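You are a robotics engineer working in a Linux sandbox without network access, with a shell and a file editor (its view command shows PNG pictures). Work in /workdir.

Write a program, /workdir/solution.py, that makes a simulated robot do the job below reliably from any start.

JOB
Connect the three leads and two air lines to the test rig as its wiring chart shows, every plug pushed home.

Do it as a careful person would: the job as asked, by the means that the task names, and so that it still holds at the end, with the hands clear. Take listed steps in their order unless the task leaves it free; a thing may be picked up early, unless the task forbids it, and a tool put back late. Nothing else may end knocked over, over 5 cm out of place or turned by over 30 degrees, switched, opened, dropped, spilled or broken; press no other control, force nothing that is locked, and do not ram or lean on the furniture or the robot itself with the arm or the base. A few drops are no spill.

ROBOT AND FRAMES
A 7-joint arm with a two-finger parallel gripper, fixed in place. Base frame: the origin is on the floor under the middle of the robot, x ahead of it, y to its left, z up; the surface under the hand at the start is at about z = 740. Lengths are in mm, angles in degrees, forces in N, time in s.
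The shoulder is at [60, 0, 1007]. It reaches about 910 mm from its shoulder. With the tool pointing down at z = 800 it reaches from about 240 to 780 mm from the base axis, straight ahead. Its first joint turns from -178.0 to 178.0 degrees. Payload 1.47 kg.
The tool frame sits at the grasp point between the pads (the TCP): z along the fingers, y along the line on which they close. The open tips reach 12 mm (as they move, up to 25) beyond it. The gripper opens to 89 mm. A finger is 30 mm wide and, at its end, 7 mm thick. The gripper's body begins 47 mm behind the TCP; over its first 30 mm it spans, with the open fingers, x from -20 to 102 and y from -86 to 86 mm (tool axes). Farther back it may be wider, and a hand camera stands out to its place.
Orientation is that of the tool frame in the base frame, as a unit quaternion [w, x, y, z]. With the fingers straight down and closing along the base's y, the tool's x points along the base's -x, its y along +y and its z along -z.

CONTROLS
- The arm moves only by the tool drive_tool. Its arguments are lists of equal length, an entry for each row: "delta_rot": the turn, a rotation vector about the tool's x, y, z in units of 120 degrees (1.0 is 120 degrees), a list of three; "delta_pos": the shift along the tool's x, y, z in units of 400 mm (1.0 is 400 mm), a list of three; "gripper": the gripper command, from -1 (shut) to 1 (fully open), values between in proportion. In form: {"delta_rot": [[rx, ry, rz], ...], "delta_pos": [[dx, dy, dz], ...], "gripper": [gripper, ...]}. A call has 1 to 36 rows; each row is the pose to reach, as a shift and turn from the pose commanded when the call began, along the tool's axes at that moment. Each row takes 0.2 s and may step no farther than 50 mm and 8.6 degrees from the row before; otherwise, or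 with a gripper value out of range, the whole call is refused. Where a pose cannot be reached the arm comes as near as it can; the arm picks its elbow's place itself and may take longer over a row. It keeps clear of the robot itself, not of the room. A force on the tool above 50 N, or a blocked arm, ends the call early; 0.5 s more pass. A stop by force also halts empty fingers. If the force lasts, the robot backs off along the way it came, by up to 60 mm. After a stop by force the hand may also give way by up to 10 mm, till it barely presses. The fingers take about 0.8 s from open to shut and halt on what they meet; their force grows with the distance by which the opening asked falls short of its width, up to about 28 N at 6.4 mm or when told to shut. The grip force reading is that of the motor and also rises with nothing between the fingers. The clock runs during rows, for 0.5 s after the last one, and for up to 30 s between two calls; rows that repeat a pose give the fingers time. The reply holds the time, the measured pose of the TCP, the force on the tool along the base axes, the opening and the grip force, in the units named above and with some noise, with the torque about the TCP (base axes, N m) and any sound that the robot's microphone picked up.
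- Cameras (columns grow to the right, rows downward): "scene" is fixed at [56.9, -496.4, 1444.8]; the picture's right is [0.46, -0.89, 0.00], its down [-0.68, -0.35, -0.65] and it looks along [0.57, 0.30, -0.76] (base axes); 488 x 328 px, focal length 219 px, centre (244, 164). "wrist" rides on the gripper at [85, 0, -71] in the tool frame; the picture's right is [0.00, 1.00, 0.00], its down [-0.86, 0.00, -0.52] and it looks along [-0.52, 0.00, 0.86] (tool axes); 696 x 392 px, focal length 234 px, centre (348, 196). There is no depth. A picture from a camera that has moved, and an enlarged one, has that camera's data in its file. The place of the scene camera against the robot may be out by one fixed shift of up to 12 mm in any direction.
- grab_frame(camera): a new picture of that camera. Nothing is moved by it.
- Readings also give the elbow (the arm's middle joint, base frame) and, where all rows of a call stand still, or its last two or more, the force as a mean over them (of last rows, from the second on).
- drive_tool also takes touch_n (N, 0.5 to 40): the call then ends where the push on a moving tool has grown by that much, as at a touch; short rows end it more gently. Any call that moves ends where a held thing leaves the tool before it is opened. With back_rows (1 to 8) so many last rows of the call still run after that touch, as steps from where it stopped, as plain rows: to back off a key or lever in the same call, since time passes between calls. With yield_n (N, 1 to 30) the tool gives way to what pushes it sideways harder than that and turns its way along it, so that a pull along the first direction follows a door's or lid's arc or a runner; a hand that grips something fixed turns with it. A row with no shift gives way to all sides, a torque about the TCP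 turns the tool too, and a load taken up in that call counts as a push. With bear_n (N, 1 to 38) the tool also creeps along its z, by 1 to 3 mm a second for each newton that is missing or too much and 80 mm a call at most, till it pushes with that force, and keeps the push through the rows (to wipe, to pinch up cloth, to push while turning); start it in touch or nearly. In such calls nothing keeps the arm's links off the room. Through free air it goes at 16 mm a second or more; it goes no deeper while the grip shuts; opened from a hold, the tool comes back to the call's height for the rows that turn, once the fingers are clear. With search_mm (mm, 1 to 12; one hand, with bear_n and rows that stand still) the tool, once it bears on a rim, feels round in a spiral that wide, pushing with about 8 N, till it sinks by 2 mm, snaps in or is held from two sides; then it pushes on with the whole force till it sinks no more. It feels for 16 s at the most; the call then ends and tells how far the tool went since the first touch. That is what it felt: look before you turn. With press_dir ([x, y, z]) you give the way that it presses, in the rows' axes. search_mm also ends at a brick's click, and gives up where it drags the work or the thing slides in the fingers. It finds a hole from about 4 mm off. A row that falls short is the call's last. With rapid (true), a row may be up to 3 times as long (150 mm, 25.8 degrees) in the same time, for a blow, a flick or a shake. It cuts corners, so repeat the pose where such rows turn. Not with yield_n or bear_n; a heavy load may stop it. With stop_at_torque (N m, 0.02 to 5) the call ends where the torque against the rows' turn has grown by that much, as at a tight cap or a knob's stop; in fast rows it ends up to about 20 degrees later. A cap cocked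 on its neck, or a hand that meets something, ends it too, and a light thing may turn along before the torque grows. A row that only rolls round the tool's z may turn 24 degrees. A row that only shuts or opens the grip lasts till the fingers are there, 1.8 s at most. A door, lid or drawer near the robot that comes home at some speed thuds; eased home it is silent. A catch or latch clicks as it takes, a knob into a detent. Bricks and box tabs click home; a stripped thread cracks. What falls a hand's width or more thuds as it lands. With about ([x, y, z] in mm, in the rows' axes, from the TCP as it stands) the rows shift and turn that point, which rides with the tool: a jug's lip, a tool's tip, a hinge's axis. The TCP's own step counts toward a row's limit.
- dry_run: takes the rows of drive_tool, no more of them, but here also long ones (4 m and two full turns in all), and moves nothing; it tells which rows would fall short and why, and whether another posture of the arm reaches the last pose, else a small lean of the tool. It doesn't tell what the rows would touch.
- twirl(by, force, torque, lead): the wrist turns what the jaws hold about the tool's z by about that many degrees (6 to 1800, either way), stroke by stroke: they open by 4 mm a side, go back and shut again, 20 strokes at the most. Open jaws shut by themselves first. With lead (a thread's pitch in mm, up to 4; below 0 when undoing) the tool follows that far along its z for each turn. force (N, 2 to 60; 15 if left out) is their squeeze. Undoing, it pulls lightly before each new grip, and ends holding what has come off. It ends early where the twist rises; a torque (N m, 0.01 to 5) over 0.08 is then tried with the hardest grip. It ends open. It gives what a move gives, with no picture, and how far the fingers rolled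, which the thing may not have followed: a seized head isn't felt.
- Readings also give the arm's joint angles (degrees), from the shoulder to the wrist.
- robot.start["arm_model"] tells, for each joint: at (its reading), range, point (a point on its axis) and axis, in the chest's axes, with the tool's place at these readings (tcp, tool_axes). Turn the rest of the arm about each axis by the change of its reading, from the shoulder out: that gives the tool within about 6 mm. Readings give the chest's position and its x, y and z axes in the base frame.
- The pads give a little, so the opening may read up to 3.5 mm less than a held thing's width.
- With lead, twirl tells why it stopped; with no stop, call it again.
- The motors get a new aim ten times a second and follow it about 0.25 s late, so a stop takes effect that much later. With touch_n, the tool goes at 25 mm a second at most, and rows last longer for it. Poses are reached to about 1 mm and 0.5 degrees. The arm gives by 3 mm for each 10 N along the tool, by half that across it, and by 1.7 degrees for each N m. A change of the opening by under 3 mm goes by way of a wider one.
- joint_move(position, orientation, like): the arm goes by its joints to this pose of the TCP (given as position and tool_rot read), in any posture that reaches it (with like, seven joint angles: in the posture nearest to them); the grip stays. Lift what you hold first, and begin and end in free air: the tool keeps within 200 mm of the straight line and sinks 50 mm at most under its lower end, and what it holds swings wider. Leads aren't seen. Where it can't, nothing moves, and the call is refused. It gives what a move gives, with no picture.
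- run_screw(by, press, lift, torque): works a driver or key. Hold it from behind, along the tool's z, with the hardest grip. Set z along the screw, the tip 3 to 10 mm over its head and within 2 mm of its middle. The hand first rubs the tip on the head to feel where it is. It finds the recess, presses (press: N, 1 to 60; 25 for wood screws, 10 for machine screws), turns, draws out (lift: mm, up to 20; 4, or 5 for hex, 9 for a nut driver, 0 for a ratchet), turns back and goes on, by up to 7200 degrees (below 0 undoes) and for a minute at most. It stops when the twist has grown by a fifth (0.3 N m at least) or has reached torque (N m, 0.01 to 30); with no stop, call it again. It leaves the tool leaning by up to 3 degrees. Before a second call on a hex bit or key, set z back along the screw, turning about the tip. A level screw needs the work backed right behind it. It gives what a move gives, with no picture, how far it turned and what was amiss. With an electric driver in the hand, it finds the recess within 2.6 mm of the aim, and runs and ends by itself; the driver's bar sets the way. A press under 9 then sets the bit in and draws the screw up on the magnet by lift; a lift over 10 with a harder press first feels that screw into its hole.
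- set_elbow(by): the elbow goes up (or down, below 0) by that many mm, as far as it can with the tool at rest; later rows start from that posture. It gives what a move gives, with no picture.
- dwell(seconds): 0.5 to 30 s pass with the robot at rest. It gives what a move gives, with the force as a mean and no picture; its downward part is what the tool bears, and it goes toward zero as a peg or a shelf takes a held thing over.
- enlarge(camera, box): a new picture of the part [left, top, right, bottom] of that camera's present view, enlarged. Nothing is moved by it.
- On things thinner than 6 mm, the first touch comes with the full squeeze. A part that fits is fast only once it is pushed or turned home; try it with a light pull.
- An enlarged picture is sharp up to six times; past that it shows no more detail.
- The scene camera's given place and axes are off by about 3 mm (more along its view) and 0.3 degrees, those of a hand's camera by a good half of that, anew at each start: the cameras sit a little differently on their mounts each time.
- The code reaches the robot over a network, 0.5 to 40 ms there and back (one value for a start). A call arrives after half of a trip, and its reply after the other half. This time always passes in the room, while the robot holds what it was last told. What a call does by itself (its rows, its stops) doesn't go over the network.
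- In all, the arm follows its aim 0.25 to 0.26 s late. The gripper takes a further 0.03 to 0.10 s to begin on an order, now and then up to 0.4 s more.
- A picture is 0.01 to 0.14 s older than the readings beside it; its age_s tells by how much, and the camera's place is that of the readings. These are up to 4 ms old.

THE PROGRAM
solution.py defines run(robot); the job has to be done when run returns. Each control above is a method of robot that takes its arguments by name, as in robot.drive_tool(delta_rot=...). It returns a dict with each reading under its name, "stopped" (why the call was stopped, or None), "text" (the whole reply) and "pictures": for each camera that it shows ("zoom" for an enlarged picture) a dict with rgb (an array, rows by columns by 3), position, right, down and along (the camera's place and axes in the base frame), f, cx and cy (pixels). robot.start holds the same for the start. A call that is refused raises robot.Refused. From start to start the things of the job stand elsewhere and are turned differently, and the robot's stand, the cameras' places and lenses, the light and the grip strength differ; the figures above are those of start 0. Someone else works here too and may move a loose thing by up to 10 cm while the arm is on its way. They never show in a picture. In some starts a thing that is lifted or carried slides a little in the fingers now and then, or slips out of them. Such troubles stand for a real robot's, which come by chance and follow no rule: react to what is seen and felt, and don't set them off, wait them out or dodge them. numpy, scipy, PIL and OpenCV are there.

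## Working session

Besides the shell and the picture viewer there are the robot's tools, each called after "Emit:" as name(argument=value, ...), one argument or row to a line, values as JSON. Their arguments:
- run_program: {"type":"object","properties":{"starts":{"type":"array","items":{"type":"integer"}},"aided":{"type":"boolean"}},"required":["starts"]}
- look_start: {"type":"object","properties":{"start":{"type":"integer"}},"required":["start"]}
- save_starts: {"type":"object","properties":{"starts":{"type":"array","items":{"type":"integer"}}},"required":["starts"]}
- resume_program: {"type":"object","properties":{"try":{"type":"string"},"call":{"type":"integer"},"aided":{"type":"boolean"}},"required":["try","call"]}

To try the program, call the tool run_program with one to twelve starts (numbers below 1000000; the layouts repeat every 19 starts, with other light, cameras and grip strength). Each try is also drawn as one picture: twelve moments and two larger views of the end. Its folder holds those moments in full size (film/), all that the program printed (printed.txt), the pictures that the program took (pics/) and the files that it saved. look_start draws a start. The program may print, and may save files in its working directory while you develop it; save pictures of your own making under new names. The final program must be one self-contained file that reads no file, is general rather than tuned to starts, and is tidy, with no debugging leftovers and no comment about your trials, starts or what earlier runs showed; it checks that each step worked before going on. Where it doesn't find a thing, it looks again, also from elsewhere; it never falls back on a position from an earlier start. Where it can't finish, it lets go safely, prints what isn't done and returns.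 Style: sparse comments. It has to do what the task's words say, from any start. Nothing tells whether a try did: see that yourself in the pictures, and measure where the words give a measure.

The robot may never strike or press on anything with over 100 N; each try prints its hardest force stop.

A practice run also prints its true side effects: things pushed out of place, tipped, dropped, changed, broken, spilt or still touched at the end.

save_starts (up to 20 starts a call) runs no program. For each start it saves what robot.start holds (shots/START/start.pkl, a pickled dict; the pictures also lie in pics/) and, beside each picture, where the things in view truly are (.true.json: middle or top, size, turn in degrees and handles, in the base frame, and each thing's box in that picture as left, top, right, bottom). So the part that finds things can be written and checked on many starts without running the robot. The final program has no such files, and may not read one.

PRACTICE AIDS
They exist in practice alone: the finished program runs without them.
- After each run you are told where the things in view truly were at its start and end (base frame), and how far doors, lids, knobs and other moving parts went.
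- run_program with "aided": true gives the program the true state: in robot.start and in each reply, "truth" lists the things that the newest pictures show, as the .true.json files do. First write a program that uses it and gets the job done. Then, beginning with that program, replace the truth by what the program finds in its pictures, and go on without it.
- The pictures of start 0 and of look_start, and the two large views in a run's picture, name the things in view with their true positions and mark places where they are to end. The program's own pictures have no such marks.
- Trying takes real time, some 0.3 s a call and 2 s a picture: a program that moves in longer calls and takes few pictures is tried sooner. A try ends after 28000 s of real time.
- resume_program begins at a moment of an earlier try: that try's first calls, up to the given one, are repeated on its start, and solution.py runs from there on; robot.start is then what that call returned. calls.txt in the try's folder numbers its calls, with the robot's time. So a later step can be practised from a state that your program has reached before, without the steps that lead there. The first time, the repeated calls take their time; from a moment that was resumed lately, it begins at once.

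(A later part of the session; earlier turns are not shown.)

```bash
cd /workdir && cat src/a_base.py src/b_rig.py
```

```text
"""Wires the test rig: reads the chart, finds rig and plugs with the hand camera, and pushes every plug home."""
import itertools

import cv2
import numpy as np
from scipy.optimize import least_squares, linear_sum_assignment
from scipy.spatial.transform import Rotation

TABLE = 740.0
BENCH_DEPTH = 205.0
UP = np.array([0.0, 0.0, 1.0])
SHOULDER_X = 60.0
ARM_REACH = 712.0

# Rig axes: s along the row of sockets from BEAM, d out of the socket face, h above the bench.
SOCKETS = {"BEAM": 0, "GAUGE": 59, "HUB 1": 112, "HUB 2": 152, "HUB 3": 192, "PROBE": 243,
           "VALVE A": 296, "VALVE B": 336, "PUSHER OUT": 385, "PUSHER IN": 425}
AIR_SOCKETS = ("VALVE A", "VALVE B", "PUSHER OUT", "PUSHER IN")
AIR_LINES = ("blue", "black")
SOCKET_H = 36.0
RIG_BOXES = [((-38, -100, 0), (463, 5, 12)), ((-25, -92, 0), (446, 0, 62)),
             ((-20, -90, 0), (85, -40, 92)), ((220, -112, 0), (410, -40, 90))]

# Plug, measured back from the front of its collar.
RADIUS, COLLAR, BODY, BOOT = 7.0, 8.0, 28.0, 38.0
BARREL_SHAPE, BOOT_SHAPE = ((8.0, 6.85), (27.0, 6.85), (28.2, 6.0)), ((28.2, 4.3), (38.0, 2.6))
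PIN = {"orange": 14.0, "yellow": 14.0, "green": 14.0, "blue": 10.0, "black": 10.0}
TINT = {"orange": (0.53, 0.28, 0.19), "yellow": (0.45, 0.40, 0.15), "green": (0.22, 0.46, 0.32),
        "blue": (0.13, 0.30, 0.57)}

TIP = 24.5
MAX_OPENING = 89.0
GRASP_OPENING, GRASP_BACK, GRASP_RISE = 24.0, 21.0, 19.5
HANG_HEIGHT, HANG_BEHIND, TOUCH_DOWN = 1190.0, 60.0, 1090.0
PUSH, STIFFNESS = 16.0, 2.2

# How far a plug may be from where it is expected: x, y, z, heading and tilt.
ON_BENCH = np.array([10.0, 10.0, 1.0, 20.0, 3.0])
FLAT = np.array([10.0, 10.0, 0.01, 20.0, 0.01])
IN_HAND = np.array([2.0, 2.0, 2.0, 2.0, 4.0])
IN_SOCKET = np.array([3.0, 3.0, 0.3, 2.0, 1.0])


def unit(v):
    return v / np.linalg.norm(v, axis=-1, keepdims=True)


def wrap(angle):
    return (angle + 180.0) % 360.0 - 180.0


def soften(misses, scale):
    """Residuals in which large misses count for little."""
    return scale * np.sign(misses) * np.sqrt(np.log1p((misses / scale) ** 2))


def direction(heading, tilt=0.0):
    h, t = np.radians([heading, tilt])
    return np.array([np.cos(h) * np.cos(t), np.sin(h) * np.cos(t), np.sin(t)])


def tool_axes(yaw, pitch=0.0):
    """Fingers down and the camera behind them, facing along yaw; pitch swings the fingers forward."""
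    return Rotation.from_euler("ZY", [yaw, -pitch], degrees=True).as_matrix() @ np.diag([-1.0, 1.0, -1.0])


def measured_pose(reading):
    w, x, y, z = reading["tool_rot"]
    return np.array(reading["position"], float), Rotation.from_quat([x, y, z, w]).as_matrix()


def corners(low, high):
    return np.array(list(itertools.product(*zip(low, high))), float)


def finger_boxes(opening):
    """Boxes round the two fingers and their links, in tool axes."""
    half = opening / 2
    tip = TIP - 12.5 * (max(opening - 30, 0) / 59) ** 2
    boxes = []
    for side in (-1, 1):
        for reach, out, top, bottom in ((15, 7, 12, 0), (15, 12, 38, 12), (17, 24, 54, 38), (18, 35, 72, 54)):
            inner = half if top < 60 else min(half, 15)
            boxes.append(((-reach, side * inner, tip - top), (reach, side * (half + out), tip - bottom)))
    return boxes


class View:
    """A picture with its camera, and the tool's pose and opening when it was taken."""

    def __init__(self, picture, reading, mount=None):
        self.rgb = np.asarray(picture["rgb"], np.float32)
        self.smooth = cv2.GaussianBlur(np.sqrt(self.rgb), (0, 0), 0.8)
        self.f = float(picture["f"])
        self.centre = np.array([picture["cx"], picture["cy"]], float)
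        self.size = np.array(self.rgb.shape[1::-1])
        self.given = (np.array(picture["position"], float),
                      Rotation.from_matrix(np.array([picture[k] for k in ("right", "down", "along")]).T).as_matrix())
        self.tcp, self.tool = measured_pose(reading)
        self.opening = reading["grip_width"]
        self.set_mount(np.zeros(6) if mount is None else mount)

    def set_mount(self, mount):
        """Corrects the camera by a shift and a turn (degrees) in its own axes."""
        place, axes = self.given
        self.place = place + axes @ mount[:3]
        self.axes = axes @ Rotation.from_rotvec(mount[3:], degrees=True).as_matrix()

    def project(self, points):
        q = (np.asarray(points, float) - self.place) @ self.axes
        return self.centre + self.f * q[..., :2] / np.maximum(q[..., 2:], 1e-3)

    def on_plane(self, pixels, point, normal=UP):
        q = (np.asarray(pixels, float) - self.centre) / self.f
        rays = np.concatenate([q, np.ones_like(q[..., :1])], -1) @ self.axes.T
        return self.place + rays * (((point - self.place) @ normal) / (rays @ normal))[..., None]

    def covered(self, solids, margin=0):
        """Mask of the pixels behind convex solids, each given by its corners."""
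        mask = np.zeros(self.rgb.shape[:2], np.uint8)
        for points in solids:
            depth = (points - self.place) @ self.axes[:, 2] - 10
            near, far = points[depth <= 0], points[depth > 0]
            if len(far):
                cuts = [a + (b - a) * da / (da - db) for a, da in zip(near, depth[depth <= 0])
                        for b, db in zip(far, depth[depth > 0])]
                pixels = self.project(np.vstack([far] + cuts))
                cv2.fillConvexPoly(mask, cv2.convexHull(pixels.astype(np.int32)), 1)
        return cv2.dilate(mask, np.ones((2 * margin + 1,) * 2, np.uint8)) > 0

    def hand(self, margin=3):
        boxes = finger_boxes(self.opening) + [((-20, -50, -110), (26, 50, -46))]
        return self.covered([self.tcp + corners(*box) @ self.tool.T for box in boxes], margin)


def sample(image, pixels, outside=0.0):
    p = (np.asarray(pixels) - 0.5).astype(np.float32)
    grid = p if p.ndim == 3 else p.reshape(-1, p.shape[-2] if p.ndim > 1 else 1, 2)
    values = cv2.remap(image.astype(np.float32), grid[..., 0], grid[..., 1], cv2.INTER_LINEAR,
                       borderValue=(outside,) * 3)
    return values.reshape(p.shape[:-1] + image.shape[2:])


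def plane_grid(origin, across, down, width, height, step):
    a, b = np.meshgrid(np.arange(0, width, step), np.arange(0, height, step))
    return origin + a[..., None] * np.asarray(across, float) + b[..., None] * np.asarray(down, float)


def bench_colour(view):
    grid = plane_grid(np.array([330.0, -400.0, TABLE]), (1, 0, 0), (0, 1, 0), 350, 700, 5)
    pixels = view.project(grid)
    return np.median(sample(view.rgb, pixels)[sample(~view.hand(), pixels) > 0.99], axis=0)


def likeness(rgb, bench, colour):
    """About 1 where a pixel has the lead's colour and 0 on the bench."""
    n = cv2.GaussianBlur(rgb, (0, 0), 0.6) / bench
    total = n.sum(-1)
    chroma = (n + 0.02) / (total[..., None] + 0.06) - 1 / 3
    if colour == "black":
        warmth = np.clip(np.log((n[..., 0] + 0.04) / (n[..., 2] + 0.04)), 0, 1)
        dark = np.maximum((-np.log(total / 3 + 0.01) - warmth - 0.35) / 0.55, 0)
        return (dark * np.clip((0.15 - np.linalg.norm(chroma, axis=-1)) / 0.05, 0, 1)).astype(np.float32)
    tint = np.array(TINT[colour]) - 1 / 3
    along = chroma @ tint / (tint @ tint)
    aside = np.linalg.norm(chroma - along[..., None] * tint, axis=-1) / np.linalg.norm(tint)
    return np.clip(along - 2.0 * np.maximum(aside - 0.12, 0), 0, 1).astype(np.float32)


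def cable_map(view, bench, apart_from=None):
    return np.max([likeness(view.rgb, bench, colour) for colour in PIN if colour != apart_from], axis=0).clip(0, 1)


class Rig:
    def __init__(self, x, y, heading, bench_z=TABLE):
        self.heading = heading
        self.inward = direction(heading)
        self.origin = np.array([x, y, bench_z])
        self.axes = np.array([direction(heading - 90), -self.inward, UP])

    def point(self, *sdh):
        return self.origin + np.asarray(sdh[0] if len(sdh) == 1 else sdh, float) @ self.axes

    def local(self, points):
        return (points - self.origin) @ self.axes.T

    def socket(self, name):
        return self.point(SOCKETS[name], 0, SOCKET_H)

    def solids(self):
        return [self.point(corners(*box)) for box in RIG_BOXES]


def find_rig(view, bench):
    """Rough pose of the rig from the colours of its modules and the dark edge of its base."""
    free = ~view.hand()
    yellow, blue = (likeness(view.rgb, bench, c) * free for c in ("yellow", "blue"))
    dark = np.clip((0.9 - (view.rgb / bench).mean(-1)) / 0.4, 0, 1) * free * (1 - yellow) * (1 - blue)
    maps = [cv2.GaussianBlur(m.astype(np.float32), (0, 0), 1.0) for m in (yellow, blue, dark)]
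    grid = plane_grid(np.array([200.0, -700.0, TABLE + 62]), (1, 0, 0), (0, 1, 0), 700, 1400, 3)
    spots = []
    for m in maps[:2]:
        solid = cv2.erode((sample(m, view.project(grid)) > 0.5).astype(np.uint8), np.ones((7, 7), np.uint8))
        count, labels = cv2.connectedComponents(solid)
        spots.append([grid[labels == k].mean(0) for k in range(1, count)])

    def patch(s, d, h):
        return np.array([(a, b, h) for a in np.linspace(*s, 12) for b in np.linspace(*d, 5)])

    tests = [(0, 1, patch((-20, 20), (-35, -2), 62)), (0, -0.5, patch((32, 40), (-35, -2), 62)),
             (1, 1, patch((35, 83), (-35, -2), 62)), (1, -0.5, patch((12, 20), (-35, -2), 62)),
             (1, -0.5, patch((97, 105), (-35, -2), 62)), (2, 1, patch((98, 264), (-85, -2), 62)),
             (2, -0.5, patch((276, 284), (-35, -2), 62)), (2, 1, patch((0, 440), (4, 5), 5)),
             (2, -1, patch((0, 440), (9, 14), 0))]

    def score(pose):
        rig = Rig(*pose)
        return sum(w * sample(maps[k], view.project(rig.point(p))).mean() for k, w, p in tests)

    best = (2.2, None)
    for a, b in itertools.product(*spots):
        if 35 < np.linalg.norm(b - a) < 85:
            rough = np.degrees(np.arctan2(b[1] - a[1], b[0] - a[0])) + 90
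            poses = [np.array([*(a - back * direction(h))[:2], wrap(h)])
                     for h in rough + np.arange(-45, 46, 3) for back in range(0, 61, 10)]
            pose = max(poses, key=score)
            for size in (8, 4, 4, 2, 2, 1):
                pose = max((pose + np.array(k) * (size, size, size / 5) for k in itertools.product((0, -1, 1), repeat=3)),
                           key=score)
            best = max(best, (score(pose), pose), key=lambda item: item[0])
    return None if best[1] is None else Rig(*best[1])


def find_ring(view, rig, name, reach, hidden):
    """Pixel of a socket's middle: the point round which the face is most nearly a set of circles."""
    step, half = 0.25, reach + 11.0
    across = rig.axes[0]
    grid = plane_grid(rig.socket(name) - half * across + half * UP, across, -UP, 2 * half + 0.1, 2 * half + 0.1, step)
    pixels = view.project(grid)
    shade = np.log(sample(view.rgb.mean(-1), pixels) + 25).astype(np.float32)
    r = np.hypot(*np.mgrid[-44:45, -44:45]) * step
    score = 0
    for radius in np.arange(2.0, 9.6, 0.5):
        inner, outer = (np.exp(-0.5 * ((r - radius - k) / 0.3) ** 2) for k in (-0.45, 0.45))
        kernel = (outer / outer.sum() - inner / inner.sum()).astype(np.float32)
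        score = score + radius * cv2.matchTemplate(shade, kernel, cv2.TM_CCORR) ** 2
    i, j = np.unravel_index(score.argmax(), score.shape)
    if not (0 < i < len(score) - 1 and 0 < j < len(score) - 1) or score[i, j] < 5 * np.median(score):
        return None
    if sample(hidden, pixels[i:i + 89, j:j + 89], 1.0).max() > 0:
        return None
    di, dj = ((a - c) / (2 * (a - 2 * b + c)) for a, b, c in (score[i - 1:i + 2, j], score[i, j - 1:j + 2]))
    return view.project(grid[i + 44, j + 44] + step * (dj * across - di * UP))


def find_rings(view, rig, reach):
    hidden = view.hand(1)
    found = []
    for name in SOCKETS:
        sight = view.place - rig.socket(name)
        if -unit(sight) @ rig.inward > 0.45 and np.linalg.norm(sight) < 260:
            pixel = find_ring(view, rig, name, reach, hidden)
            if pixel is not None:
                found.append((view, name, pixel))
    return found


def fit_rig(rings, rig, mount):
    """Pose of the rig and error of the camera's mount that best explain the sockets seen."""
    views = list({id(view): view for view, _, _ in rings}.values())

    def misses(x):
        for view in views:
            view.set_mount(x[4:])
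        trial = Rig(*x[:4])
        return np.array([(view.project(trial.socket(name)) - pixel) * np.linalg.norm(view.place - trial.socket(name))
                         / view.f for view, name, pixel in rings])

    def residuals(x):
        soft = soften(misses(x).ravel(), 0.15) / 0.15
        return np.concatenate([soft, [(x[3] - TABLE) / 1.0], x[4:7] / 2.0, x[7:] / 0.2])

    start = np.concatenate([rig.origin[:2], [rig.heading, rig.origin[2]], mount])
    rough = least_squares(lambda p: misses(np.concatenate([p, start[3:]])).ravel(), start[:3], loss="soft_l1").x
    x = least_squares(residuals, np.concatenate([rough, start[3:]])).x
    return Rig(*x[:4]), x[4:], np.linalg.norm(misses(x), axis=1)
```

```bash
cd /workdir && cat src/c_chart.py src/d_plug.py
```

```text
class Chart:
    """The leaning board: a runs to the right from its middle, b up its slope."""
    ROWS = 228.0 - 48.0 * np.arange(5)
    LABELS = ((-194, -101), (71, 194))

    def __init__(self, x, y, heading):
        self.pose = np.array([x, y, heading], float)
        self.origin = np.array([x, y, TABLE])
        self.axes = np.array([direction(heading - 90), direction(heading, 60), direction(heading)])

    def point(self, a, b, back=0.0):
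        return self.origin + np.stack(np.broadcast_arrays(a, b, back), -1) @ self.axes

    def solid(self):
        return np.array([self.point(a, b, back) for a in (-212, 212) for b, back in ((0, 0), (308, 0), (0, 200))])

    def distance(self, points):
        q = points - self.origin
        return np.max([np.abs(q @ self.axes[0]) - 212, q @ np.cross(self.axes[0], self.axes[1]),
                       q @ self.axes[2] - 200, q[:, 2] - 268], axis=0)


def find_chart(view, bench, near=None):
    """Pose of the chart from its five coloured lines, in whatever order they come."""
    free = ~view.hand()
    inks = np.dstack([likeness(view.rgb, bench, colour) * free for colour in PIN]).clip(0, 1)
    scale = view.f / 234
    thick = cv2.morphologyEx(inks, cv2.MORPH_OPEN, np.ones((int(12 * scale),) * 2, np.uint8))
    inks = np.ascontiguousarray(inks - thick)
    a = np.array([-91, -86, -80, -50, -15, 20, 50, 55, 61, -104, 74], float)
    weights = np.array([1, 1, 1, 1, 1, 1, 1, 1, 1, -0.5, -0.5]) / 9

    def scores(poses, maps):
        values = np.zeros(len(poses))
        for heading in np.unique(poses[:, 2]):
            chosen = poses[:, 2] == heading
            points = Chart(0, 0, heading).point(a[None], Chart.ROWS[:, None]).reshape(-1, 3)
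            pixels = view.project(points + (poses[chosen] * (1, 1, 0))[:, None])
            rows = np.array([sample(m, pixels).reshape(-1, 5, len(a)) @ weights for m in maps])
            values[chosen] = np.sqrt(np.maximum(rows.max(2), 0)).mean(0)
        return values

    def blurred(width):
        return [cv2.GaussianBlur(inks[..., k], (0, 0), width * scale) for k in range(len(PIN))]

    spans = ((520, 900), (-520, 360), (-40, 41)) if near is None else near.pose[:, None] + [(-110, 111), (-110, 111), (-20, 21)]
    poses = np.array(list(itertools.product(*(np.arange(*span, step) for span, step in zip(spans, (10, 20, 5))))), float)
    pose = poses[scores(poses, blurred(2.0)).argmax()]
    sharp = blurred(0.7)
    steps = np.array(list(itertools.product((0, -1, 1, -2, 2), repeat=3)))
    for size in (4, 4, 2, 1, 0.5):
        poses = pose + steps * (size, 1.5 * size, size / 2)
        values = scores(poses, sharp)
        pose = poses[values.argmax()]
    return Chart(*pose) if values.max() > 0.45 else None


def word_shape(ink):
    """A word cut to its ink and scaled to a fixed size."""
    rows, columns = (np.flatnonzero((ink > 0.5).any(axis)) for axis in (1, 0))
    if not len(rows):
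        return np.zeros(64 * 16)
    ink = cv2.resize(ink[rows[0]:rows[-1] + 1, columns[0]:columns[-1] + 1], (64, 16), interpolation=cv2.INTER_AREA)
    ink = cv2.GaussianBlur(ink, (0, 0), 1.2)
    return unit((ink - ink.mean()).ravel() + 1e-6)


def word_match(ink, word):
    matches = []
    for font in (cv2.FONT_HERSHEY_SIMPLEX, cv2.FONT_HERSHEY_DUPLEX, cv2.FONT_HERSHEY_COMPLEX):
        model = cv2.putText(np.zeros((90, 320), np.uint8), word, (10, 65), font, 2.0, 255, 5, cv2.LINE_AA)
        matches.append(word_shape(ink) @ word_shape(model.astype(np.float32) / 255))
    return max(matches)


def label_match(ink, name):
    inked = np.flatnonzero((ink > 0.5).any(0))
    if " " not in name or len(inked) < 2:
        return word_match(ink, name)
    space = inked[np.diff(inked).argmax()] + 1
    return np.mean([word_match(part, word) for part, word in zip(np.hsplit(ink, [space]), name.split())])


def read_chart(view, chart):
    """The two sockets of each colour, or None where the chart is hidden or makes no sense."""
    names, colours = list(SOCKETS), list(PIN)
    hidden = view.hand()
    paper = np.median(sample(view.rgb, view.project(chart.point(np.arange(-60, 40, 5)[None], Chart.ROWS[:, None] - 11))), (0, 1))
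    inks = [likeness(view.rgb, paper, colour).clip(0, 1) for colour in colours]
    word_fit, colour_fit = [], []
    for row in Chart.ROWS:
        icons = view.project(chart.point(np.array([-89.0, -83.0, 52.0, 58.0]), row))
        colour_fit.append([sample(ink, icons).mean() for ink in inks])
        for left, right in Chart.LABELS:
            pixels = view.project(chart.point(np.arange(left, right, 0.4)[None], row + 7 - np.arange(-12.5, 12.5, 0.4)[:, None]))
            if sample(hidden, pixels, 1.0).max() > 0:
                return None
            shade = sample(view.rgb.mean(-1), pixels)
            dark, light = np.percentile(shade, (3, 80))
            ink = np.clip((light - shade) / max(light - dark, 1.0), 0, 1).astype(np.float32)
            word_fit.append([label_match(ink, name) for name in names])
    word_fit, colour_fit = np.array(word_fit), np.array(colour_fit)
    words, row_colours = (linear_sum_assignment(-fit)[1] for fit in (word_fit, colour_fit))
    if word_fit[np.arange(10), words].min() < 0.3 or colour_fit[np.arange(5), row_colours].min() < 0.3:
        return None
    wiring = {colours[c]: (names[words[2 * k]], names[words[2 * k + 1]]) for k, c in enumerate(row_colours)}
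    sensible = all((name in AIR_SOCKETS) == (colour in AIR_LINES) for colour, pair in wiring.items() for name in pair)
    return wiring if sensible else None


class Plug:
    """A plug's pose: the middle of its collar's front, and the heading and tilt of its pin."""

    def __init__(self, colour, pose, score=0.0):
        self.colour, self.pose, self.score = colour, np.array(pose, float), score
        self.front, self.heading, self.tilt = self.pose[:3], wrap(self.pose[3]), self.pose[4]
        self.axis = direction(self.heading, self.tilt)
        self.axes = np.array([-self.axis, direction(self.heading + 90), direction(self.heading, self.tilt + 90)])
        self.middle = self.front - (COLLAR + BODY) / 2 * self.axis

    def point(self, local):
        return self.front + local @ self.axes


# Where a plug shows its colour and where it does not: (back from the front, sideways, toward the camera, weight).
PLUG_SPOTS = np.array([(t, s, np.sqrt(49 - s * s), 1 / 16) for t in (11, 15, 20, 25) for s in (-4.5, 0, 4.5)]
                      + [(t, 0, 2.5, 1 / 24) for t in (31, 34, 38, 42, 47, 52)]
                      + [(t, s, 0, -1 / 20) for t in (-13, -17, -21) for s in (-1.5, 1.5)]
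                      + [(t, s, 0, -1 / 20) for t in (11, 15, 20, 25) for s in (-10.5, 10.5)]
                      + [(t, s, 0, -1 / 16) for t in (38, 43) for s in (-7, 7)]
                      + [(t, s, np.sqrt(49 - s * s), -1 / 12) for t in (1.5, 4.5) for s in (-4, 0, 4)])


def plug_scores(view, shade, middles, axes):
    """How well each pose matches a colour map: 1 at best."""
    fronts = middles + (COLLAR + BODY) / 2 * axes
    side = unit(np.cross(axes, view.place - middles))
    frames = np.stack([-axes, side, np.cross(side, axes)], 1)
    return sample(shade, view.project(fronts[:, None] + PLUG_SPOTS[:, :3] @ frames)).clip(0, 1) @ PLUG_SPOTS[:, 3]


def spot_plugs(view, shade, colour, height=TABLE + RADIUS):
    """Rough poses of the plugs of one colour that lie at about this height, best first."""
    grid = plane_grid(np.array([200.0, -700.0, height]), (1, 0, 0), (0, 1, 0), 700, 1300, 1.5)
    solid = (sample(shade, view.project(grid)) > 0.5).astype(np.uint8)
    depth = cv2.distanceTransform(solid, cv2.DIST_L2, 5) * 1.5
    count, labels, stats, centres = cv2.connectedComponentsWithStats((depth > 4.4).astype(np.uint8))
    seeds = []
    for k in range(1, count):
        inside = np.where(labels == k, cv2.GaussianBlur(depth, (0, 0), 2), 0)
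        while inside.max() > 0 and depth[labels == k].max() < 18 and len(seeds) < 40:
            i, j = np.unravel_index(inside.argmax(), inside.shape)
            seeds.append(grid[i, j])
            cv2.circle(inside, (int(j), int(i)), 10, 0, -1)
    shifts = np.array(list(itertools.product(np.arange(-9, 10, 1.5), np.arange(-9, 10, 1.5), [0], range(0, 360, 8))))
    axes = np.array([direction(h) for h in range(360)])[shifts[:, 3].astype(int)]
    found = []
    for seed in seeds:
        values = plug_scores(view, shade, seed + shifts[:, :3], axes)
        k = values.argmax()
        front = seed + shifts[k, :3] + (COLLAR + BODY) / 2 * axes[k]
        found.append(Plug(colour, [*front, shifts[k, 3], 0], values[k]))
    return distinct([plug for plug in found if plug.score > 0.4])


def distinct(plugs):
    kept = []
    for plug in sorted(plugs, key=lambda p: -p.score):
        if all(np.linalg.norm((plug.middle - other.middle)[:2]) > 13 for other in kept):
            kept.append(plug)
    return kept


def buried(look, plug):
    """Whether the plug's lead shows in several pieces, as it does under another lead."""
    view, shade, _ = look
    grid = plane_grid(plug.middle - (220, 220, 4), (1, 0, 0), (0, 1, 0), 440, 440, 1.0)
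    stats = cv2.connectedComponentsWithStats((sample(shade, view.project(grid)) > 0.3).astype(np.uint8))[2]
    return (stats[1:, cv2.CC_STAT_AREA] > 150).sum() > 1


def outline(view, plug):
    """Points (in the plug's axes) on the edge of its coloured part, with the outward normals in the picture."""
    angles = np.radians(np.arange(0, 360, 7.5))

    def ring(back, radius):
        return np.column_stack([np.full(len(angles), back), radius * np.cos(angles), radius * np.sin(angles)])

    def hull(points):
        pixels = view.project(plug.point(points)).astype(np.float32)
        order = cv2.convexHull(pixels, returnPoints=False).ravel()
        return points[order], pixels[order]

    barrel, boot = (hull(np.vstack([ring(*circle) for circle in part])) for part in (BARREL_SHAPE, BOOT_SHAPE))
    scale = view.f / np.linalg.norm(view.place - plug.middle)
    points, normals = [], []
    for (corner, pixels), (_, other), open_end in ((barrel, boot, BARREL_SHAPE[0][0]), (boot, barrel, BOOT_SHAPE[-1][0])):
        for a, b, p, q in zip(corner, np.roll(corner, -1, 0), pixels, np.roll(pixels, -1, 0)):
            count = int(np.ceil(np.linalg.norm(b - a) / 1.5))
            for share in (np.arange(count) + 0.5) / count:
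                pixel = p + share * (q - p)
                if not a[0] == b[0] == open_end and cv2.pointPolygonTest(other, tuple(map(float, pixel)), True) < -scale:
                    normal = unit(np.array([q[1] - p[1], p[0] - q[0]]))
                    points.append(a + share * (b - a))
                    normals.append(normal * np.sign(normal @ (pixel - pixels.mean(0))))
    rim = ring(*BARREL_SHAPE[0])
    pixels = view.project(plug.point(rim))
    ahead = view.project(plug.point(rim - (1, 0, 0))) - pixels
    tangents = unit(np.roll(pixels, -1, 0) - np.roll(pixels, 1, 0))
    facing = (unit((rim * (0, 1, 1)) @ plug.axes) * unit(view.place - plug.point(rim))).sum(1) > 0.3
    for point, tangent, forward in zip(rim[facing], tangents[facing], ahead[facing]):
        normal = np.array([tangent[1], -tangent[0]])
        points.append(point)
        normals.append(normal * np.sign(normal @ forward))
    return np.array(points), np.array(normals), scale


def find_edges(view, shade, hidden, plug, reach):
    """Looks across the plug's outline for the steps where its colour ends."""
    points, normals, scale = outline(view, plug)
    step = max(0.08 * scale, 0.2)
    side = int(np.ceil(max(0.8 * scale, 1.2) / step))
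    half = int(max(reach * scale, 1.5) / step) + side + 1
    start = view.project(plug.point(points))
    lines = start[:, None] + step * np.arange(-half, half + 1)[:, None] * normals[:, None]
    colour = sample(shade, lines)
    change = np.linalg.norm(np.gradient(sample(view.smooth, lines), axis=1), axis=-1)
    drop = np.clip(np.roll(colour, side, 1) - np.roll(colour, -side, 1), 0, 0.5)
    strength = (change * drop * (sample(hidden, lines, 1.0) == 0))[:, side:-side]
    rows, peak = np.arange(len(points)), strength[:, 1:-1].argmax(1) + 1
    a, b, c = (strength[rows, peak + k] for k in (-1, 0, 1))
    shift = peak + side - half + np.clip((a - c) / np.minimum(2 * (a - 2 * b + c), -1e-9), -0.5, 0.5)
    visible = sample(hidden, start, 1.0) == 0
    good = visible & (drop[rows, peak + side] > 0.25)
    return points[good], normals[good], (start + step * shift[:, None] * normals)[good], scale, visible.sum()


def fit_plug(plug, looks, anchor, slack):
    """Refines a plug's pose from its outline in one or more looks, each (view, colour map, hidden pixels).

    The pose is drawn gently toward anchor, by slack in each of its five values. Its score is the share of the
    outline that was found where it should be.
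    """
    for reach in (4.0, 3.0, 2.0, 1.2, 0.8):
        edges = [(view, *find_edges(view, shade, hidden, plug, reach)) for view, shade, hidden in looks]

        def misses(pose):
            trial = Plug(plug.colour, pose)
            return np.concatenate([((view.project(trial.point(points)) - pixels) * normals).sum(1) / scale
                                   for view, points, normals, pixels, scale, _ in edges])

        def residuals(pose):
            return np.concatenate([soften(misses(pose), reach / 4), (pose - anchor) / slack * 0.5])

        pose = least_squares(residuals, plug.pose, max_nfev=12).x
        plug = Plug(plug.colour, pose, (np.abs(misses(pose)) < 0.6).sum() / max(sum(edge[-1] for edge in edges), 25))
    return plug


def identify(rough, look):
    """The best fit near a rough pose, trying the plug either way round."""
    fits = []
    for turn, slide in itertools.product((0, 180), (0, -5, 5)):
        front = rough.middle + ((COLLAR + BODY) / 2 + slide) * direction(rough.heading + turn)
        start = Plug(rough.colour, [*front, rough.heading + turn, 0])
        fits.append(fit_plug(start, [look], start.pose, ON_BENCH))
        if fits[-1].score > 0.9:
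            break
    return max(fits, key=lambda plug: plug.score)
```

```bash
cd /workdir && cat src/e_hand.py src/z_debug.py build.py dev.py
```

```text
def azimuth(position):
    return np.degrees(np.arctan2(position[1], position[0] - SHOULDER_X))


def wrist_turn(position, yaw):
    """About what the last joint reads at this pose; yaw counts whole turns."""
    return 180.0 + azimuth(position) - yaw


def easiest_yaw(position, heading):
    return heading + 360.0 * round(wrist_turn(position, heading) / 360.0)


def ceiling(position):
    """The greatest height at which the hand, pointing down, reaches over this place."""
    return 730.0 + np.sqrt(max(ARM_REACH ** 2 - (position[0] - SHOULDER_X) ** 2 - position[1] ** 2, 0.0))


def pulled_in(position):
    """The position, moved toward the shoulder till it is within reach."""
    out = np.array([position[0] - SHOULDER_X, position[1], 0.0])
    spare = np.sqrt(ARM_REACH ** 2 - (position[2] - 730.0) ** 2) - np.linalg.norm(out)
    return position + min(spare, 0.0) * unit(out)


def hand_points(opening):
    """A cloud of points on the gripper, the camera and the wrist, in tool axes."""
    wide = opening / 2 + 42
    boxes = finger_boxes(opening) + [((-20, -wide, -77), (20, wide, -47)), ((20, -50, -77), (102, 50, -47)),
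                                     ((-48, -max(wide, 60), -260), (110, max(wide, 60), -77))]
    return np.vstack([list(itertools.product(*(np.linspace(a, b, int(np.clip(abs(b - a) / 10, 2, 8)))
                                               for a, b in zip(low, high)))) for low, high in boxes])


class Hand:
    """Moves the gripper by position, yaw and pitch, and takes pictures with its camera."""

    def __init__(self, robot):
        self.robot = robot
        self.mount = np.zeros(6)
        self.opening = MAX_OPENING
        self.lens = View(robot.start["pictures"]["wrist"], robot.start)
        self.yaw = 0.0
        self.note(robot.start)
        self.yaw += 360.0 * round((wrist_turn(self.position, self.yaw) - robot.start["joint angles"][6]) / 360.0)

    def note(self, reading):
        self.reading = reading
        self.position, self.tool = measured_pose(reading)
        self.turn = self.tool @ tool_axes(0).T
        self.yaw += wrap(np.degrees(np.arctan2(self.turn[1, 0], self.turn[0, 0])) - self.yaw)
        self.pitch = np.degrees(np.arcsin(self.turn[2, 0]))
        self.width = reading["grip_width"]
        self.force = np.array(reading["ft_force"], float)

    def drive(self, shifts, turns=None, **options):
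        """Rows of shifts (base axes, mm) and turns (tool axes, degrees) from the pose now commanded."""
        shifts = np.asarray(shifts, float)
        turns = np.zeros_like(shifts) if turns is None else np.asarray(turns)
        self.note(self.robot.drive_tool(delta_pos=(shifts @ self.tool / 400).tolist(), delta_rot=(turns / 120).tolist(),
                                        gripper=[2 * self.opening / MAX_OPENING - 1] * len(shifts), **options))
        return not self.reading["stopped"]

    def move(self, position, yaw=None, pitch=0.0, step=40.0, **options):
        """A straight, eased move. Tells whether the hand got there."""
        start = np.array([*self.position, self.yaw, self.pitch])
        way = np.array([*position, self.yaw if yaw is None else yaw, pitch]) - start
        count = int(1.5 * max(np.linalg.norm(way[:3]) / step, np.abs(way[3:]).sum() / 7.0)) + 1
        t = np.arange(1, count + 1) / count
        path = start + (3 * t ** 2 - 2 * t ** 3)[:, None] * way
        for rows in np.array_split(path, int(np.ceil(count / (36 if abs(way[3]) < 170 else 21)))):
            turns = Rotation.from_matrix([self.tool.T @ tool_axes(*row[3:]) for row in rows]).as_rotvec(degrees=True)
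            finished = self.drive(rows[:, :3] - self.position, turns, **options)
            if not finished or "short by" in self.reading["text"]:
                return False
        return True

    def settle(self, position, yaw=None, pitch=0.0, **options):
        """A move, followed by small ones till the readings agree with the aim."""
        yaw = self.yaw if yaw is None else yaw
        for _ in range(4):
            if not self.move(position, yaw, pitch, **options):
                return False
            if np.linalg.norm(position - self.position) < 0.5:
                break
        return True

    def straighten(self):
        """Brings the elbow back over the middle, where the joints have most room, leaving the hand where it is."""
        joints = self.reading["joint angles"]
        if abs(joints[2]) > 35:
            like = [azimuth(self.position), 0.0, 0.0, joints[3], 0.0, joints[5], wrist_turn(self.position, self.yaw)]
            try:
                self.note(self.robot.joint_move(position=self.reading["position"], orientation=self.reading["tool_rot"], like=like))
            except self.robot.Refused as refusal:
                print("Posture kept:", refusal)
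            log("  straighten", joints, self.reading["joint angles"])  # DEBUG

    def shift(self, way, **options):
        count = int(np.linalg.norm(way) / 4) + 1
        return self.drive(np.arange(1, count + 1)[:, None] / count * way, **options)

    def grip(self, opening):
        self.opening = opening
        self.drive(np.zeros((3, 3)))

    def mean_force(self):
        self.note(self.robot.dwell(seconds=0.6))
        return self.force

    def camera_offset(self, yaw, pitch=0.0):
        return tool_axes(yaw, pitch) @ self.lens.tool.T @ (self.lens.place - self.lens.tcp)

    def look(self, target=None, span=0.0):
        """A picture from the hand; with a target, enlarged to show span mm round it from top to bottom."""
        if target is None:
            reply = self.robot.grab_frame(camera="wrist")
            return View(reply["pictures"]["wrist"], self.reading, self.mount)
        lens = self.lens
        same = lens.tcp + lens.tool @ self.tool.T @ (target - self.position)
        half = lens.size / 2 * np.clip(span * lens.f / ((same - lens.place) @ lens.axes[:, 2]) / lens.size[1], 0.18, 1)
        middle = np.clip(lens.project(same), half, lens.size - half)
        reply = self.robot.enlarge(camera="wrist", box=np.round([*(middle - half), *(middle + half)]).astype(int).tolist())
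        return View(reply["pictures"]["zoom"], self.reading, self.mount)


import pickle as _pk
np.set_printoptions(precision=1, suppress=True, linewidth=250)
_P = [None]
def _f(a):
    if isinstance(a, (float, np.floating)): return '%.2f' % a
    if isinstance(a, (list, tuple)): return '(' + ' '.join(_f(x) for x in a) + ')'
    return str(a)
def log(*a):
    with open('log.txt', 'a') as f: f.write('%3d ' % len(_P[0].calls) + ' '.join(_f(x) for x in a) + '\n')
def extra(hand):
    return [l for l in hand.reading['text'].split('\n') if l.split(':')[0] not in ('t','position','tool_rot','ft_force','ft_torque','grip_width','finger_force','joint angles','elbow','chest position','chest axes',"joints allow a turn about the tool's z of")]
def truth(robot, plug, turn=None, both=False):
    if both and 'truth' in robot.robot.start: robot.grab_frame(camera='scene')
    T = robot.truth
    if not T: return ''
    T = T['things'] if isinstance(T, dict) else T
    T = [t for t in T if t['name'] == plug.colour + ' plug']
    if not T: return ''
    if both: return [(np.array(t['centre']), t['yaw'] + 90, t['tilt']) for t in T]
    c = plug.front - (14 if plug.colour in AIR_LINES else 12) * plug.axis
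    t = min(T, key=lambda t: np.linalg.norm(t['centre'] - c))
    e = t['centre'] - c
    return 'TRUE', e if turn is None else e @ turn, wrap(t['yaw'] + 90 - plug.heading), t['tilt']
class Proxy:
    def __init__(s, robot):
        s.robot, s.calls, s.truth = robot, [], None; s.start = robot.start; s.Refused = robot.Refused; _P[0] = s
    def __getattr__(s, name):
        def call(**kw):
            o = getattr(s.robot, name)(**kw)
            if o.get('truth') and o.get('pictures'): s.truth = o['truth']
            r = {k: v for k, v in o.items() if k != 'pictures'}
            r['pictures'] = {k: {a: b for a, b in p.items() if a != 'rgb'} for k, p in (o.get('pictures') or {}).items()}
            s.calls.append((name, kw, r))
            if o.get('stopped') and 'touch_n' not in kw and 'bear_n' not in kw or 'short by' in o['text'] or 'heard' in o['text'] and 'snap' not in o['text']:
                log('  !!', name, o['position'], o['joint angles'], [l for l in o['text'].split('\n') if 'short' in l or 'heard' in l or 'stopped' in l])
            return o
        return call
    def save(s): _pk.dump(s.calls, open('calls.pkl', 'wb'))
import glob,sys
dbg=len(sys.argv)>1
s=''.join(open(f).read() for f in sorted(glob.glob('/workdir/src/[a-z]_*.py' if dbg else '/workdir/src/[a-y]_*.py')))
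if not dbg: s=''.join(l for l in s.splitlines(True) if '# DEBUG' not in l)
compile(s,'solution.py','exec'); open('/workdir/solution.py','w').write(s); print(len(s.splitlines()),'lines')
import glob
for f in sorted(glob.glob('/workdir/src/[a-y]_*.py')): exec(compile(open(f).read(),f,'exec'))
from ut import ds, things, grid, sv
import pickle, time
np.set_printoptions(precision=2,suppress=True,linewidth=200)
def V(d,mount=None): return View(d,dict(position=d['p'],tool_rot=d['q'],grip_width=d['w']),mount)
class Run:
    def __init__(s,name):
        s.d='/workdir/runs/'+name; s.calls=pickle.load(open(s.d+'/calls.pkl','rb')); s.mount=np.zeros(6); s.rig=None
        import re
        for l in open(s.d+'/log.txt'):
            if l.split()[1]=='rig':
                x=[float(a) for a in re.findall(r'-?\d+\.\d*',l)]; s.rig=Rig(x[0],x[1],x[3],x[2]); s.mount=np.array(x[4:10])
        s.pics=[k+1 for k,c in enumerate(s.calls) if c[2]['pictures']]
        s.files=sorted(glob.glob(s.d+'/pics/*.png'),key=lambda f:int(f.split('/')[-1].split('_')[0]))[2:]
        s.bench=bench_colour(s.view(s.pics[0]))
    def view(s,n):
        name,kw,r=s.calls[n-1]; key=list(r['pictures'])[0]; p=dict(r['pictures'][key]); p['rgb']=cv2.imread(s.files[s.pics.index(n)])[...,::-1]
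        rd=next(c[2] for c in s.calls[:n][::-1] if 'tool_rot' in c[2]); v=View(p,rd,s.mount); v.truth=r.get('truth'); return v
    def true(s,v,colour,near):
        T=v.truth; T=T['things'] if isinstance(T,dict) else T
        t=min((t for t in T if t['name']==colour+' plug'),key=lambda t:np.linalg.norm(t['centre']-np.array(near))); h=t['yaw']+90; tl=t['tilt']-90
        return Plug(colour,[*(np.array(t['centre'])+(14 if colour in AIR_LINES else 12)*direction(h,tl)),h,tl])
def draw(v,plugs,crop=None,k=1):
    im=cv2.resize(np.clip(v.rgb*1.3,0,255).astype('uint8'),None,fx=k,fy=k,interpolation=cv2.INTER_CUBIC)
    for p,col in zip(plugs,[(255,0,255),(0,255,255),(255,255,255)]*5):
        for q in v.project(p.point(outline(v,p)[0])): cv2.circle(im,tuple(int(a) for a in q*k),1,col,-1)
    im=np.ascontiguousarray(im[::-1,::-1])
    return im if crop is None else im[:,int((348-crop)*k):int((348+crop)*k)]
```

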